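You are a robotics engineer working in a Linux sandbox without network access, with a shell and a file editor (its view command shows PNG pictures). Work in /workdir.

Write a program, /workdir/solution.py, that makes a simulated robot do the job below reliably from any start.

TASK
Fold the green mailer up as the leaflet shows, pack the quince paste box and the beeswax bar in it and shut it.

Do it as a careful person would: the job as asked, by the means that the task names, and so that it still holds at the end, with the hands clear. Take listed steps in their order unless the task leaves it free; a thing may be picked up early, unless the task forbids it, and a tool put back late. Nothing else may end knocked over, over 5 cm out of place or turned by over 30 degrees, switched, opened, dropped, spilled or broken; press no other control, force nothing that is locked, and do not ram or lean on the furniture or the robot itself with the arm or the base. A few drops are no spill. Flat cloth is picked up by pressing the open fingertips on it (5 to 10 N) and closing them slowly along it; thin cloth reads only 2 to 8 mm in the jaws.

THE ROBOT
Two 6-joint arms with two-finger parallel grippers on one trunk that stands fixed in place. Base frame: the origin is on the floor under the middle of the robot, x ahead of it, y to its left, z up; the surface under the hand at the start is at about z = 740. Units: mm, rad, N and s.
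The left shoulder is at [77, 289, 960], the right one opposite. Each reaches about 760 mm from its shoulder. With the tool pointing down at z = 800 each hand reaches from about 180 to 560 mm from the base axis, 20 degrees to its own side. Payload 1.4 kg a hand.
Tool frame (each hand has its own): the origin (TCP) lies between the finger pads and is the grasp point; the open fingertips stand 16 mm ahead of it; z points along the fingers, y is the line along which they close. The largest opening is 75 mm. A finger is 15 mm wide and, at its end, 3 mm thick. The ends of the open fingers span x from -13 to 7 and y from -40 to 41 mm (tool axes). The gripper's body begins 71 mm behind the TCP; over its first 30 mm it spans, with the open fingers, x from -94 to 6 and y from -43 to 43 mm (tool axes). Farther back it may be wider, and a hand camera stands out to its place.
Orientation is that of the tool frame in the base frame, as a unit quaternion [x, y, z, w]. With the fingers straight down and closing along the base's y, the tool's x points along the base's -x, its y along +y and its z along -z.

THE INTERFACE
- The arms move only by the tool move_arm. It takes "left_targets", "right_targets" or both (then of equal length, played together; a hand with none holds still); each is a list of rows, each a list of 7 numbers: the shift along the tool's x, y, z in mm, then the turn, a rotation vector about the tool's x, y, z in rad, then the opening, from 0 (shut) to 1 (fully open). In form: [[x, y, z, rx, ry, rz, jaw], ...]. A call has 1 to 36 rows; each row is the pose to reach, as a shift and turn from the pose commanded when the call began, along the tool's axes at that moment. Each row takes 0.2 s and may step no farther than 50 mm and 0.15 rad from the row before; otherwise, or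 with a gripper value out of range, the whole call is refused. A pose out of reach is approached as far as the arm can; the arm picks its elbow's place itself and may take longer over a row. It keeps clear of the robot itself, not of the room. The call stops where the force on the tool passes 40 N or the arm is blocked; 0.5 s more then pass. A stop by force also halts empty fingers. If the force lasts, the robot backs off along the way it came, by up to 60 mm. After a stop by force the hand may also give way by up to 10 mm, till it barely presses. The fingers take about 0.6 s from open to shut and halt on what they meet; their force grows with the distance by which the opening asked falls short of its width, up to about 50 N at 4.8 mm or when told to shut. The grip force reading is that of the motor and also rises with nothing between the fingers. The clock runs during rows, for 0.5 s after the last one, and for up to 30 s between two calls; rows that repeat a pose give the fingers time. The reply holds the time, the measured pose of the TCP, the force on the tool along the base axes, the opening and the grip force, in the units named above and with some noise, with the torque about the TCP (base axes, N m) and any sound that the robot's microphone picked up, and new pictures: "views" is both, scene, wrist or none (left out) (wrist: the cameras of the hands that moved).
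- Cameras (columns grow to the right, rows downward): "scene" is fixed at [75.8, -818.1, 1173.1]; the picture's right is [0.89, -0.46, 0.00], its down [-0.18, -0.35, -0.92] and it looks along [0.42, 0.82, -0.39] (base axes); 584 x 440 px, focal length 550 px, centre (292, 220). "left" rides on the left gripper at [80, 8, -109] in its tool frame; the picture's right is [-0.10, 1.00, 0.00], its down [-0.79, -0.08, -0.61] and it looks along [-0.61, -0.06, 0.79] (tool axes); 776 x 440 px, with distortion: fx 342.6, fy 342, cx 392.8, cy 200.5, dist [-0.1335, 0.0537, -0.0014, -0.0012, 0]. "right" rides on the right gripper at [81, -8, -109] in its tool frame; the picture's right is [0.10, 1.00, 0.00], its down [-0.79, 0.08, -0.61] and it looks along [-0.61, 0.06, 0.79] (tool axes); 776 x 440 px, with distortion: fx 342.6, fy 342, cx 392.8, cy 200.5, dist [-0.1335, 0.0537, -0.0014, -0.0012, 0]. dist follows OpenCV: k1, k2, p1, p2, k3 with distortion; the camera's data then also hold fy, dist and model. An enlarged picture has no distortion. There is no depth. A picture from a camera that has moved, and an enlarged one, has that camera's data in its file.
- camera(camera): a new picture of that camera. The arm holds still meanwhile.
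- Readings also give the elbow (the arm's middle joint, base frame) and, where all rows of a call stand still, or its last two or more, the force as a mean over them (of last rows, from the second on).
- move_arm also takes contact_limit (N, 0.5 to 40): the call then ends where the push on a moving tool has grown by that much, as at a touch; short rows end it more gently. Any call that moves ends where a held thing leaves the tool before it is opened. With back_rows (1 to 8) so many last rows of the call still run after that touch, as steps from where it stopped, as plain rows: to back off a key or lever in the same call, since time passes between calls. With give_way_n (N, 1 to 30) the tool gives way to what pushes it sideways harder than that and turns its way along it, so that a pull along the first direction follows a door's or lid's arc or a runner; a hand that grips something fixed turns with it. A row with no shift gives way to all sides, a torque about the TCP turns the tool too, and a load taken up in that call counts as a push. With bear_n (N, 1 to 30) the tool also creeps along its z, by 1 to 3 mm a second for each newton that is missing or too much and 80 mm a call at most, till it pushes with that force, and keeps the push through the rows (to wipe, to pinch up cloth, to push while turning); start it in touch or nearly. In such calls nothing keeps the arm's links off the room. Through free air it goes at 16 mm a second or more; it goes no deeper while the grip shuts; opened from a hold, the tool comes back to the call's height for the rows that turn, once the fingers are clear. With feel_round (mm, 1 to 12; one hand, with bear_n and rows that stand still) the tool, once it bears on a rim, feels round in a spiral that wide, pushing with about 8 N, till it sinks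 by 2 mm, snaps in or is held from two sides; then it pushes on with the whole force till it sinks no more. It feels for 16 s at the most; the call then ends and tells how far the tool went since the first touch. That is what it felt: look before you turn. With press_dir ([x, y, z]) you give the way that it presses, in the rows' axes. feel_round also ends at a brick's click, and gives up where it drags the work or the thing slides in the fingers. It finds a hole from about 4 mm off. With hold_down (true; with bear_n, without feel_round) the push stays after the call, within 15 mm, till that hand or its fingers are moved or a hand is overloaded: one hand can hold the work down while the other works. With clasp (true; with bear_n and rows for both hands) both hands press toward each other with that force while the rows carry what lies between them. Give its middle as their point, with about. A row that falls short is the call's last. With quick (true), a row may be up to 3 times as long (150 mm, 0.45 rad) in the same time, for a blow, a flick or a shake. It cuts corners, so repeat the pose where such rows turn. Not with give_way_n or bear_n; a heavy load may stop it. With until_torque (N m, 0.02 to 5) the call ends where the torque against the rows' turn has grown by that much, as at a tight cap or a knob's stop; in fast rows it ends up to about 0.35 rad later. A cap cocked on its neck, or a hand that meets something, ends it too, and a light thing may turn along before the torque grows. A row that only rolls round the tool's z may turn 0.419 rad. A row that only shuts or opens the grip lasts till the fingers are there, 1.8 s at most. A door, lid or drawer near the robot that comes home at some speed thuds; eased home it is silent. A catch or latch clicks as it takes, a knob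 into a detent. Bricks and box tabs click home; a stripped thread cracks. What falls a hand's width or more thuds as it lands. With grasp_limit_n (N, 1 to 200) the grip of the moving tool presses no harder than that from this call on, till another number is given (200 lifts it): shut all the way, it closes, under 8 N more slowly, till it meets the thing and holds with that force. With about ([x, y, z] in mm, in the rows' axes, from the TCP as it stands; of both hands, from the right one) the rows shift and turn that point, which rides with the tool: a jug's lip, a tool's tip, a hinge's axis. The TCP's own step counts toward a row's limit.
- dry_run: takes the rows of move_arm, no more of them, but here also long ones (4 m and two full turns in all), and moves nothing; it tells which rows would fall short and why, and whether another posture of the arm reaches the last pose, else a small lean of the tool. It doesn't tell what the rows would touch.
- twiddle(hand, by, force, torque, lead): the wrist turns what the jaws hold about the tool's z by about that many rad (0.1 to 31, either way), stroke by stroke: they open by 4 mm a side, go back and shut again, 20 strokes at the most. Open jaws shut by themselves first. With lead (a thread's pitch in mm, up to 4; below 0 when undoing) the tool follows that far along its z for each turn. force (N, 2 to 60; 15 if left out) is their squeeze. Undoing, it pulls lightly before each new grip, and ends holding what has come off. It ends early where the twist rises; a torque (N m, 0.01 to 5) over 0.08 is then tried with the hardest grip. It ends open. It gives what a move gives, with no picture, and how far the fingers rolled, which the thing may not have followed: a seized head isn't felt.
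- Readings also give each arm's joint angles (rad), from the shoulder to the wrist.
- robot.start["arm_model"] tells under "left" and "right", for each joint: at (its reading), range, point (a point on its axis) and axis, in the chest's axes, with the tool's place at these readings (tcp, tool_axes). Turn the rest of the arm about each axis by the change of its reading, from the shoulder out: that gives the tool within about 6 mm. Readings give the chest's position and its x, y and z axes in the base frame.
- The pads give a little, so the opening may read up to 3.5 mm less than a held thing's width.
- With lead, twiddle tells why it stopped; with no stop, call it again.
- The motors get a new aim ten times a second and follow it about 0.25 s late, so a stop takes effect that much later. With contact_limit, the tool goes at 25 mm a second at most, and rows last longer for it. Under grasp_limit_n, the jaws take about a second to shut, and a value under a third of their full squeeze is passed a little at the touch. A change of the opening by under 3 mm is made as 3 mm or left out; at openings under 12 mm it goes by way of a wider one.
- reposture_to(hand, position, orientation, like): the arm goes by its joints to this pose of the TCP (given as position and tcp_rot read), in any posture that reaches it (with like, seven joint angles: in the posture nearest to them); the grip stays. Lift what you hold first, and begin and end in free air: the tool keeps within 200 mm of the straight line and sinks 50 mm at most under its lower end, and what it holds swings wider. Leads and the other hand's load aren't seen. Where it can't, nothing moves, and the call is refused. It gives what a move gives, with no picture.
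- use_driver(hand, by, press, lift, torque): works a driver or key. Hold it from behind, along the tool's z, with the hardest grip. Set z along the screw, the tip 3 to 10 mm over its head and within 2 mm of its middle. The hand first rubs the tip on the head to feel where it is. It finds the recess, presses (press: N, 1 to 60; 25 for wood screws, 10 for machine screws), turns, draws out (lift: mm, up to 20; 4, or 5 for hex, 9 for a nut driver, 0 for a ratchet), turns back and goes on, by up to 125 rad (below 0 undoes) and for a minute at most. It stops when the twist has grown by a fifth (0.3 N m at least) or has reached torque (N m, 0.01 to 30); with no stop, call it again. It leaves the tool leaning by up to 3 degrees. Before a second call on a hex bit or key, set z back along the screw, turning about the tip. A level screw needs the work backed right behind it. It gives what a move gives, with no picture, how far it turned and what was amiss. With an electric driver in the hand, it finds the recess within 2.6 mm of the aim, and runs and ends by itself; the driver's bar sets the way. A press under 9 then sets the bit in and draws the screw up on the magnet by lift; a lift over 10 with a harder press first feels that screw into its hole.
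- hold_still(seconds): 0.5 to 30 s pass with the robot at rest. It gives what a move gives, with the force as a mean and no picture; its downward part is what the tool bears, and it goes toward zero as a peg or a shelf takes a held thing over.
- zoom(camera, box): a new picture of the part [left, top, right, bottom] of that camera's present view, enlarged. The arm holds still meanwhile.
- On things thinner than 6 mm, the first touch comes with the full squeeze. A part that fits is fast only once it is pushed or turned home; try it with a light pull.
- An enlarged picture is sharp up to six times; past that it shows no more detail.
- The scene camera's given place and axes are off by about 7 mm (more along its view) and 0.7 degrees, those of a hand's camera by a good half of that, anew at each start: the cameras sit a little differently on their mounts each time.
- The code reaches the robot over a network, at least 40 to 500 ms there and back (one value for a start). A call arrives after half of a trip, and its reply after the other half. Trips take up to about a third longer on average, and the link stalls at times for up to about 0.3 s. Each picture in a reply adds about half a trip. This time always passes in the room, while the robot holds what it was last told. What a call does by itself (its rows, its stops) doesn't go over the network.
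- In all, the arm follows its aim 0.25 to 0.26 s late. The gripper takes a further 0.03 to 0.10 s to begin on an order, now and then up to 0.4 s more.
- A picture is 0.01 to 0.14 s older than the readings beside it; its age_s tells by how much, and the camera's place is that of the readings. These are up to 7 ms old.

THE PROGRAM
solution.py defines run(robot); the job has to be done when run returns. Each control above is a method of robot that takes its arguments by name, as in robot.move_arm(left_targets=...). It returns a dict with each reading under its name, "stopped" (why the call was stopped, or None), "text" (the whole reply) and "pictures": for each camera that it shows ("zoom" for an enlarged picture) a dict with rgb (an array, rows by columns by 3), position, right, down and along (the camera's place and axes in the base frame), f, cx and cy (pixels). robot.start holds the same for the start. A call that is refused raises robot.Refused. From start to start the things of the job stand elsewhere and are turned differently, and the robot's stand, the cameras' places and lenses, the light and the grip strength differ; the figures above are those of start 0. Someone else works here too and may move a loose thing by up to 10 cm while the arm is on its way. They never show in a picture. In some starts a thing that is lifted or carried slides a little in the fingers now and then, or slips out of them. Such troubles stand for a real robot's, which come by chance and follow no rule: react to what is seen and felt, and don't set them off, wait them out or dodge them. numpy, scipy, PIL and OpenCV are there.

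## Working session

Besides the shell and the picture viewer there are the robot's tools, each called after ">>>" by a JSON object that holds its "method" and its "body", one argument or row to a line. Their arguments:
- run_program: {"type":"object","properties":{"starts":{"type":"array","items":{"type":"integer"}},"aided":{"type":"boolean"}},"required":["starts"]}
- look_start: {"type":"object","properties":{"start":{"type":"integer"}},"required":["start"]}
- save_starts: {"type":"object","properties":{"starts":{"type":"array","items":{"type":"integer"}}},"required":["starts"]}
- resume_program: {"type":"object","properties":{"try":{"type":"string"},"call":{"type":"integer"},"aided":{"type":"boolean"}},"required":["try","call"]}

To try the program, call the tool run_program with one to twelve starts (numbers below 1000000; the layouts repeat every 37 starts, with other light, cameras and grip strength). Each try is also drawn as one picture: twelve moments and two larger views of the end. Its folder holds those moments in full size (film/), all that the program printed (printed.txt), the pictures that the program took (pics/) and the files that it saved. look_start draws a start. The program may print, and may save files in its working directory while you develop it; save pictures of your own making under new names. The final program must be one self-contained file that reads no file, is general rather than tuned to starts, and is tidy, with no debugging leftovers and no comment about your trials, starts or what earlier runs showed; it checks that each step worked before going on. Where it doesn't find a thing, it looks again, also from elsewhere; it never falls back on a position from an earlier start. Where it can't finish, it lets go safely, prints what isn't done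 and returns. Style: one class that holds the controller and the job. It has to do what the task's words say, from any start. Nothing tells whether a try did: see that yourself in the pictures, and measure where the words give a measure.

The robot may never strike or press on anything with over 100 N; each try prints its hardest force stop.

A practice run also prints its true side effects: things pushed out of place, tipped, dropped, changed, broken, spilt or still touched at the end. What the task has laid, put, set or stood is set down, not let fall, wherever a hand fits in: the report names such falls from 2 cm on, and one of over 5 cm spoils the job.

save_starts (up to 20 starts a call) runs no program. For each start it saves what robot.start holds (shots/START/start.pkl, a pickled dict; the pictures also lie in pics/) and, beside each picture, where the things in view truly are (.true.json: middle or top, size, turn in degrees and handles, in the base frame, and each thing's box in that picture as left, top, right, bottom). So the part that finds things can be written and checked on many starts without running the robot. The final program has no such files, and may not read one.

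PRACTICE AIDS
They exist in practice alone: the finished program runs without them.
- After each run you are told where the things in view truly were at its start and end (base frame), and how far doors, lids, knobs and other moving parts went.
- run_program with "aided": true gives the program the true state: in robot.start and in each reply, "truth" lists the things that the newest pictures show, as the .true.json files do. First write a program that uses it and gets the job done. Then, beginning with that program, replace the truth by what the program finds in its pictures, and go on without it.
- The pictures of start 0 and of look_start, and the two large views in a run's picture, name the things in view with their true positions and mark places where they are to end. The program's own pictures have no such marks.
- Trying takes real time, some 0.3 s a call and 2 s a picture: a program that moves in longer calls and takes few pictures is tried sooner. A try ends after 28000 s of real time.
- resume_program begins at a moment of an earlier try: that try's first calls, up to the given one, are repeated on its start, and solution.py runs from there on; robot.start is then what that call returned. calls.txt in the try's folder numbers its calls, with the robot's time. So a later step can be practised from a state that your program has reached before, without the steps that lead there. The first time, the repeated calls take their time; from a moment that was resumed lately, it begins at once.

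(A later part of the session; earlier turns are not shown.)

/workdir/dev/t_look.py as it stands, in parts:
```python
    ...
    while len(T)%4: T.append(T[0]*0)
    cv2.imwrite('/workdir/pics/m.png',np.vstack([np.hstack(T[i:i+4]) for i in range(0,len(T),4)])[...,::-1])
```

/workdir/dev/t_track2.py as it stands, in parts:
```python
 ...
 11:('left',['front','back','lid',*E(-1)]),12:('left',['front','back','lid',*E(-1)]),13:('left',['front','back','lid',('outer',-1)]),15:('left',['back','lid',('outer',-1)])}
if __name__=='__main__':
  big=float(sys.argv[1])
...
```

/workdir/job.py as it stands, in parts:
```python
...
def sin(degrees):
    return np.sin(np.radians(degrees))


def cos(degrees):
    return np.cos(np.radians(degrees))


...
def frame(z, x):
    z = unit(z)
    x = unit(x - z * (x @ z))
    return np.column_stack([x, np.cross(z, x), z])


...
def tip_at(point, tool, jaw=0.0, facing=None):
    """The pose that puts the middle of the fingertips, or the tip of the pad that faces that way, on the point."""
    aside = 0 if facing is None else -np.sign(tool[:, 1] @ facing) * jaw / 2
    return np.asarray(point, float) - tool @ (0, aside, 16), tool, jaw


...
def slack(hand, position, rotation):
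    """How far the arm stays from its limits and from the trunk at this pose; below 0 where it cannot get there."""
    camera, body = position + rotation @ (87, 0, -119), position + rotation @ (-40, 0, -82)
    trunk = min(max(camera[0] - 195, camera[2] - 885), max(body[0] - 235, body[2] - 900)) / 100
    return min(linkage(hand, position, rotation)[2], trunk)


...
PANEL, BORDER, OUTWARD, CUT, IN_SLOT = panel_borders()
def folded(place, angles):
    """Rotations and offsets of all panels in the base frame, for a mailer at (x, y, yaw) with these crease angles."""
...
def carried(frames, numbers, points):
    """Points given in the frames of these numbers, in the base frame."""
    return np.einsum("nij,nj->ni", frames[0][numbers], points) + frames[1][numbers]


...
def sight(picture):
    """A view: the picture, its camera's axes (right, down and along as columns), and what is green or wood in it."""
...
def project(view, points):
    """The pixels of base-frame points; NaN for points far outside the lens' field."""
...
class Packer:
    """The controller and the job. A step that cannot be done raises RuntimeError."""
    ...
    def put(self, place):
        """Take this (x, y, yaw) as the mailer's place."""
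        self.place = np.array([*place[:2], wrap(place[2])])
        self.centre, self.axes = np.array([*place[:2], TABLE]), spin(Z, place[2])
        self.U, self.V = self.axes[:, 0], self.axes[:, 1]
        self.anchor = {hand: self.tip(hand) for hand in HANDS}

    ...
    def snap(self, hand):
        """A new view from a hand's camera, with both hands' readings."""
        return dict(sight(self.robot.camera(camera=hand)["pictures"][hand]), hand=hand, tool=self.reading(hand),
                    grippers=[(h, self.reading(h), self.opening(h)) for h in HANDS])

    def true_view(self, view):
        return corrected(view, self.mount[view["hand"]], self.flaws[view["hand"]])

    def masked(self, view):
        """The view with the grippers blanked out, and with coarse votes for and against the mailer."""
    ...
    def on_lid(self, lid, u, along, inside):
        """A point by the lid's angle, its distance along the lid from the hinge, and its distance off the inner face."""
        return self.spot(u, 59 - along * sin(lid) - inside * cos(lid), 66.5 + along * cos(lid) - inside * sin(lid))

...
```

```bash
cd /workdir; sed -i "s/who!='lean_on'/who not in('lean_on','<genexpr>')/" dev/watch.py; cat dev/mont.py
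```

```text
import sys,glob
from PIL import Image,ImageDraw
# mont.py out cols scale files...
out,cols,sc=sys.argv[1],int(sys.argv[2]),float(sys.argv[3]); fs=sys.argv[4:]
ims=[Image.open(f).convert('RGB') for f in fs]
w=int(max(i.width for i in ims)*sc);h=int(max(i.height for i in ims)*sc)
W=Image.new('RGB',(w*cols,h*((len(ims)+cols-1)//cols)))
for k,(i,f) in enumerate(zip(ims,fs)):
    i=i.resize((int(i.width*sc),int(i.height*sc)),Image.LANCZOS); ImageDraw.Draw(i).text((3,3),f.split('/')[-1][:-4],fill=(255,255,0))
    W.paste(i,((k%cols)*w,(k//cols)*h))
W.save(out)
```

```bash
cd /workdir
cat > dev/lk.py <<'EOF'
"""lk.py run n [n ...]: overlays of the tracker's result (yellow) and the truth (magenta) on the looks"""
import sys,pickle,numpy as np,cv2
sys.path.insert(0,'/workdir')
from job import *
from PIL import Image
def load(run,n):
    d=pickle.load(open(f'/workdir/runs/{run}/look{int(n):02d}.pkl','rb'))
    j=Packer.__new__(Packer); j.flaws,j.mount=d['flaws'],d['mount']
    d['v']=[j.true_view(j.masked(dict(sight(v),**{k:v[k] for k in('hand','tool','grippers')}))) for v in d['views']]
    return d
def draw(im,v,place,ang,col):
    P=folded(place,ang); px=project(v,carried(P,PANEL,BORDER+Z*1.5))
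    for p in px[np.isfinite(px[:,0])]:
        if abs(p).max()<3000: cv2.circle(im,(int(p[0]),int(p[1])),1,col,-1)
if __name__=='__main__':
    out=[]
    for n in sys.argv[2:]:
        d=load(sys.argv[1],n)
        for v in d['v']:
            im=np.ascontiguousarray(v['rgb']).copy()
            if 'truth' in d: draw(im,v,d['truth'],d['angles'],(255,0,255))
            draw(im,v,*d['after'],(255,255,0)); cv2.putText(im,f"{n} {v['hand']}",(5,20),0,0.7,(255,255,255),2); out.append(im)
    if len(out)%2: out.append(out[0]*0)
    W=np.vstack([np.hstack(out[i:i+2]) for i in range(0,len(out),2)]); Image.fromarray(W).save('/workdir/pics/m.png')
EOF
python3 dev/lk.py 064_start2 32 33 34 31; sed -n 1,60p dev/clear.py
```

```text
import sys; sys.path.insert(0,'/workdir/dev')
from core import *
import hand as H
from scipy.spatial import cKDTree
np.set_printoptions(precision=1,suppress=True,linewidth=170)
def cloud(angles,centre,axes,s=3):
    o={}
    for n,(R,t) in folded(angles).items():
        c=np.array(NET[n][3],'f'); g=np.array([(u,v,1.5) for u in np.arange(c[:,0].min(),c[:,0].max()+.1,s) for v in np.arange(c[:,1].min(),c[:,1].max()+.1,s) if cv2.pointPolygonTest(c,(u,v),False)>=0])
        o[n]=centre+(g@R.T+t)@axes.T
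    return o
def nm(n): return n if isinstance(n,str) else n[0].replace(' ','')+'+-'[n[1]<0]
def check(tag,h,way,angles,centre,axes,other=None,lim=14):
    p,R,jaw=way; A,m=H.arm(h,p,R,jaw/75); B=cloud(angles,centre,axes); out=[]
    if other: B.update({'O'+k:v for k,v in H.arm(other[0],other[1][0],other[1][1],other[1][2]/75)[0].items()})
    for n,P in B.items():
        T=cKDTree(P); d={k:T.query(v)[0].min() for k,v in A.items()}; k=min(d,key=d.get)
        if d[k]<(lim if n[0]!='O' else 30):
            i=T.query(A[k])[0].argmin(); out.append(f"{k}-{nm(n)} {d[k]:.0f}"+(f"@{np.round((A[k][i]-centre)@axes).astype(int).tolist()}" if d[k]<5 else ''))
    low=min(v[:,2].min() for k,v in A.items() if k not in('f1','f2'))-740
    print(tag,f"slack {Core.slack(h,p,R):.2f} low {low:.0f} maxx {max(v[:,0].max() for v in A.values()):.0f}",'; '.join(out))
```

View /workdir/pics/m.png

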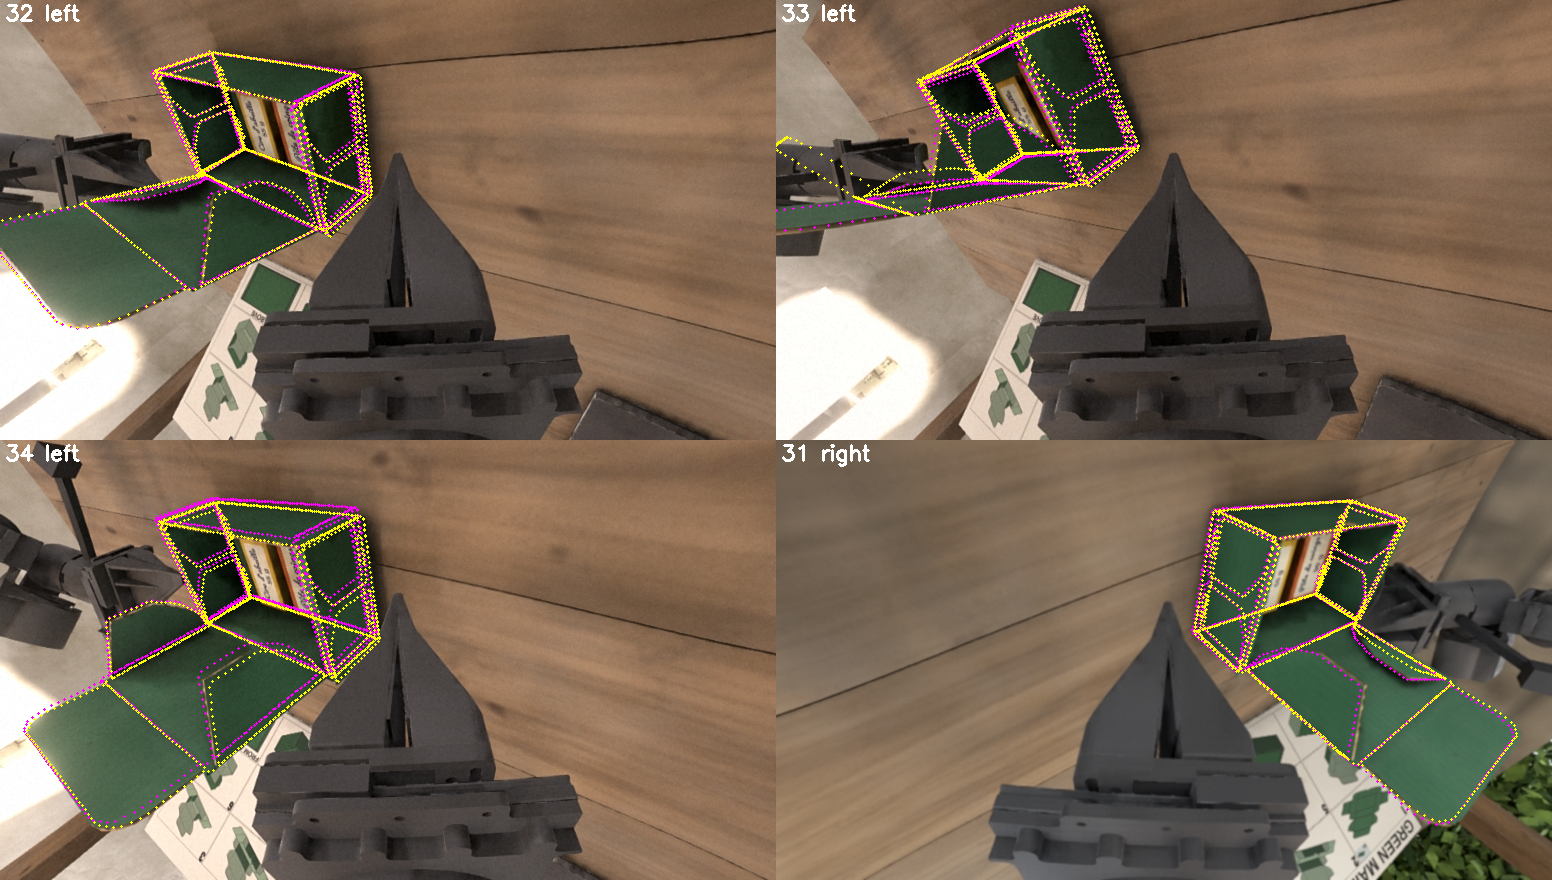

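```bash
cd /workdir; cat > dev/t_sl.py <<'EOF'
import sys; sys.path.insert(0,'/workdir')
from job import *
j=Packer.__new__(Packer); j.tip=lambda h:0
for cx,cy in ((400,0),(415,0),(430,0),(415,-15),(415,15)):
  for inc in (25,35,45,55):
    row=[]
    for yaw in (-100,-95,-90,-85,-80):
        j.put((cx,cy,yaw)); r=[]
        for lid,u,al,ins in ((0,56,74,1.5),(0,56,74,40),(22,60,82,0),(0,125,72,-30)):
            up=Z*cos(lid)-j.V*sin(lid); T=frame(-j.U*cos(inc)-up*sin(inc),up)
            r.append(slack('right',*tip_at(j.on_lid(lid,u,al,ins),T)[:2]))
        row.append('/'.join('%.2f'%x for x in r))
    print(cx,cy,inc,'  '.join(row))
EOF
python3 dev/t_sl.py; sed -n 1,40p dev/hand.py
```

```text
400 0 25 -0.18/-0.24/-0.07/0.21  -0.03/-0.07/0.05/0.37  0.15/0.11/0.19/0.40  0.33/0.31/0.35/0.41  0.40/0.40/0.39/0.20
400 0 35 -0.08/-0.13/-0.02/0.24  0.06/0.01/0.09/0.36  0.19/0.16/0.22/0.49  0.33/0.32/0.34/0.51  0.47/0.46/0.48/0.29
400 0 45 -0.03/-0.09/-0.01/0.23  0.08/0.04/0.10/0.34  0.20/0.17/0.21/0.44  0.31/0.30/0.32/0.51  0.42/0.42/0.43/0.33
400 0 55 -0.03/-0.08/-0.03/0.20  0.08/0.04/0.07/0.30  0.18/0.15/0.18/0.39  0.28/0.26/0.28/0.48  0.38/0.37/0.38/0.33
415 0 25 -0.17/-0.23/-0.06/0.20  -0.02/-0.06/0.06/0.37  0.16/0.13/0.20/0.40  0.34/0.32/0.36/0.41  0.40/0.40/0.39/0.09
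415 0 35 -0.07/-0.12/-0.01/0.24  0.07/0.03/0.10/0.36  0.20/0.18/0.23/0.49  0.34/0.33/0.36/0.45  0.48/0.48/0.49/0.21
415 0 45 -0.02/-0.07/0.00/0.23  0.09/0.05/0.11/0.34  0.21/0.18/0.22/0.44  0.32/0.31/0.33/0.45  0.43/0.43/0.44/0.25
415 0 55 -0.02/-0.07/-0.02/0.21  0.09/0.05/0.09/0.30  0.19/0.16/0.19/0.39  0.29/0.27/0.29/0.42  0.39/0.38/0.39/0.25
430 0 25 -0.17/-0.22/-0.06/0.20  -0.01/-0.05/0.07/0.37  0.17/0.14/0.21/0.40  0.35/0.34/0.37/0.35  0.40/0.40/0.39/-0.09
430 0 35 -0.06/-0.11/0.00/0.23  0.08/0.04/0.11/0.36  0.21/0.19/0.23/0.49  0.35/0.34/0.36/0.39  0.49/0.49/0.50/0.08
430 0 45 -0.01/-0.06/0.01/0.23  0.10/0.07/0.12/0.34  0.22/0.19/0.23/0.44  0.33/0.32/0.34/0.38  0.44/0.44/0.45/0.14
430 0 55 -0.01/-0.05/-0.00/0.21  0.10/0.06/0.10/0.31  0.20/0.17/0.20/0.40  0.30/0.28/0.30/0.35  0.40/0.39/0.40/0.15
415 -15 25 -0.11/-0.16/-0.01/0.29  0.06/0.02/0.12/0.40  0.24/0.21/0.27/0.40  0.40/0.40/0.41/0.33  0.40/0.40/0.38/0.01
415 -15 35 -0.01/-0.06/0.04/0.30  0.13/0.09/0.16/0.43  0.26/0.24/0.28/0.55  0.40/0.39/0.41/0.40  0.53/0.54/0.55/0.15
415 -15 45 0.03/-0.02/0.04/0.28  0.14/0.11/0.15/0.39  0.26/0.23/0.26/0.49  0.37/0.36/0.38/0.41  0.48/0.48/0.49/0.21
415 -15 55 0.03/-0.02/0.02/0.25  0.13/0.09/0.13/0.35  0.23/0.21/0.23/0.44  0.33/0.32/0.33/0.40  0.43/0.42/0.43/0.23
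415 15 25 -0.24/-0.29/-0.11/0.12  -0.08/-0.13/0.01/0.29  0.08/0.05/0.14/0.40  0.26/0.24/0.29/0.40  0.40/0.40/0.41/0.18
415 15 35 -0.12/-0.18/-0.05/0.17  0.01/-0.03/0.06/0.30  0.15/0.11/0.17/0.43  0.28/0.27/0.30/0.51  0.42/0.42/0.43/0.26
415 15 45 -0.07/-0.12/-0.04/0.18  0.05/0.00/0.07/0.29  0.16/0.13/0.17/0.39  0.28/0.26/0.28/0.49  0.39/0.38/0.40/0.28
415 15 55 -0.06/-0.11/-0.05/0.16  0.05/0.01/0.05/0.26  0.15/0.12/0.15/0.35  0.25/0.23/0.25/0.44  0.35/0.34/0.35/0.27
import numpy as np
from kin import ik
def boxpts(lo,hi,s=8):
    g=[np.linspace(a,b,max(2,int((b-a)/s)+1)) for a,b in zip(lo,hi)]
    P=np.stack(np.meshgrid(*g,indexing='ij'),-1).reshape(-1,3)
    return P[((P==lo)|(P==hi)).any(1)]
def cyl(c,ax,r,h0,h1):
    ax=np.array(ax,float); a=np.cross(ax,[.3,.5,.8]); a/=np.linalg.norm(a); b=np.cross(ax,a)
    return np.array([c+ax*h+r*(a*np.cos(t)+b*np.sin(t)) for h in np.linspace(h0,h1,max(2,int((h1-h0)/10))) for t in np.linspace(0,6.28,20)[:-1]])
D=[0,15,30,45,60,70,80]; XL=[-7,-16,-28,-44,-68,-94,-94]; TH=[3,5,7.5,12,18,23,25]
def finger(sg,w):
    o=[]
    for d in np.arange(0,81,4.):
        xl=np.interp(d,D,XL); t=np.interp(d,D,TH)
        for x in np.linspace(xl,7,max(3,int((7-xl)/6))):
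            o+= [(x,sg*w/2,16-d),(x,sg*(w/2+t),16-d)]
    return np.array(o)
def hand(jaw,h='right'):
    s=1 if h=='left' else -1
    return dict(f1=finger(1,75*jaw),f2=finger(-1,75*jaw),body=boxpts([-80,-48,-98],[-6,48,-66]),motor=cyl(np.array([-44,0,0.]),[0,0,1],30,-195,-98),
        cam=np.r_[np.array([87,8*s,-119])+boxpts([-14]*3,[14]*3),[(x,0,-125) for x in range(-14,80,8)]])
def arm(h,p,R,jaw):
    o={k:p+v@R.T for k,v in hand(jaw,h).items()}
    q,m,E,J4,W=ik(h,p,R)
    if q is None: return o,m
    e=np.array([np.cos(q[0]),np.sin(q[0]),0]); n=np.cross([0,0,1.],e); l=(W-J4)/74; a5=np.cross(l,n)
    o['j5']=cyl(W,a5,30,30,85); o['j4']=cyl(J4,n,34,-36,36); f=(J4-E)/np.linalg.norm(J4-E); o['fore']=cyl(E+np.cross(f,n)*20,f,40,0,230)
    return o,m
if __name__=='__main__':
    import pickle,cv2,top
    from scipy.spatial.transform import Rotation as Rot
    T=[]
    for k,h in ((1,'left'),(12,'left'),(15,'right'),(19,'right'),(3,'right'),(10,'left')):
        s=pickle.load(open(f'/workdir/shots/{k}/start.pkl','rb')); c=s['pictures']['scene']
        o,_=arm(h,np.array(s[h+'_position']),Rot.from_quat(s[h+'_tcp_rot']).as_matrix(),1)
        u,v,_=top.project(c,np.concatenate([o[k] for k in o if k!='fore'])); cu,cv=(u.min()+u.max())/2,(v.min()+v.max())/2; z=400/max(np.ptp(u),np.ptp(v))
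        im=cv2.warpAffine(np.ascontiguousarray(c['rgb']),np.array([[z,0,250-z*cu],[0,z,230-z*cv]]),(500,460),flags=cv2.INTER_CUBIC)
        im=(255*(im/255)**.6).astype('u1')
        for key,P in o.items():
            u,v,_=top.project(c,P); q=np.c_[250+z*(u-cu),230+z*(v-cv)].astype('i4')
```

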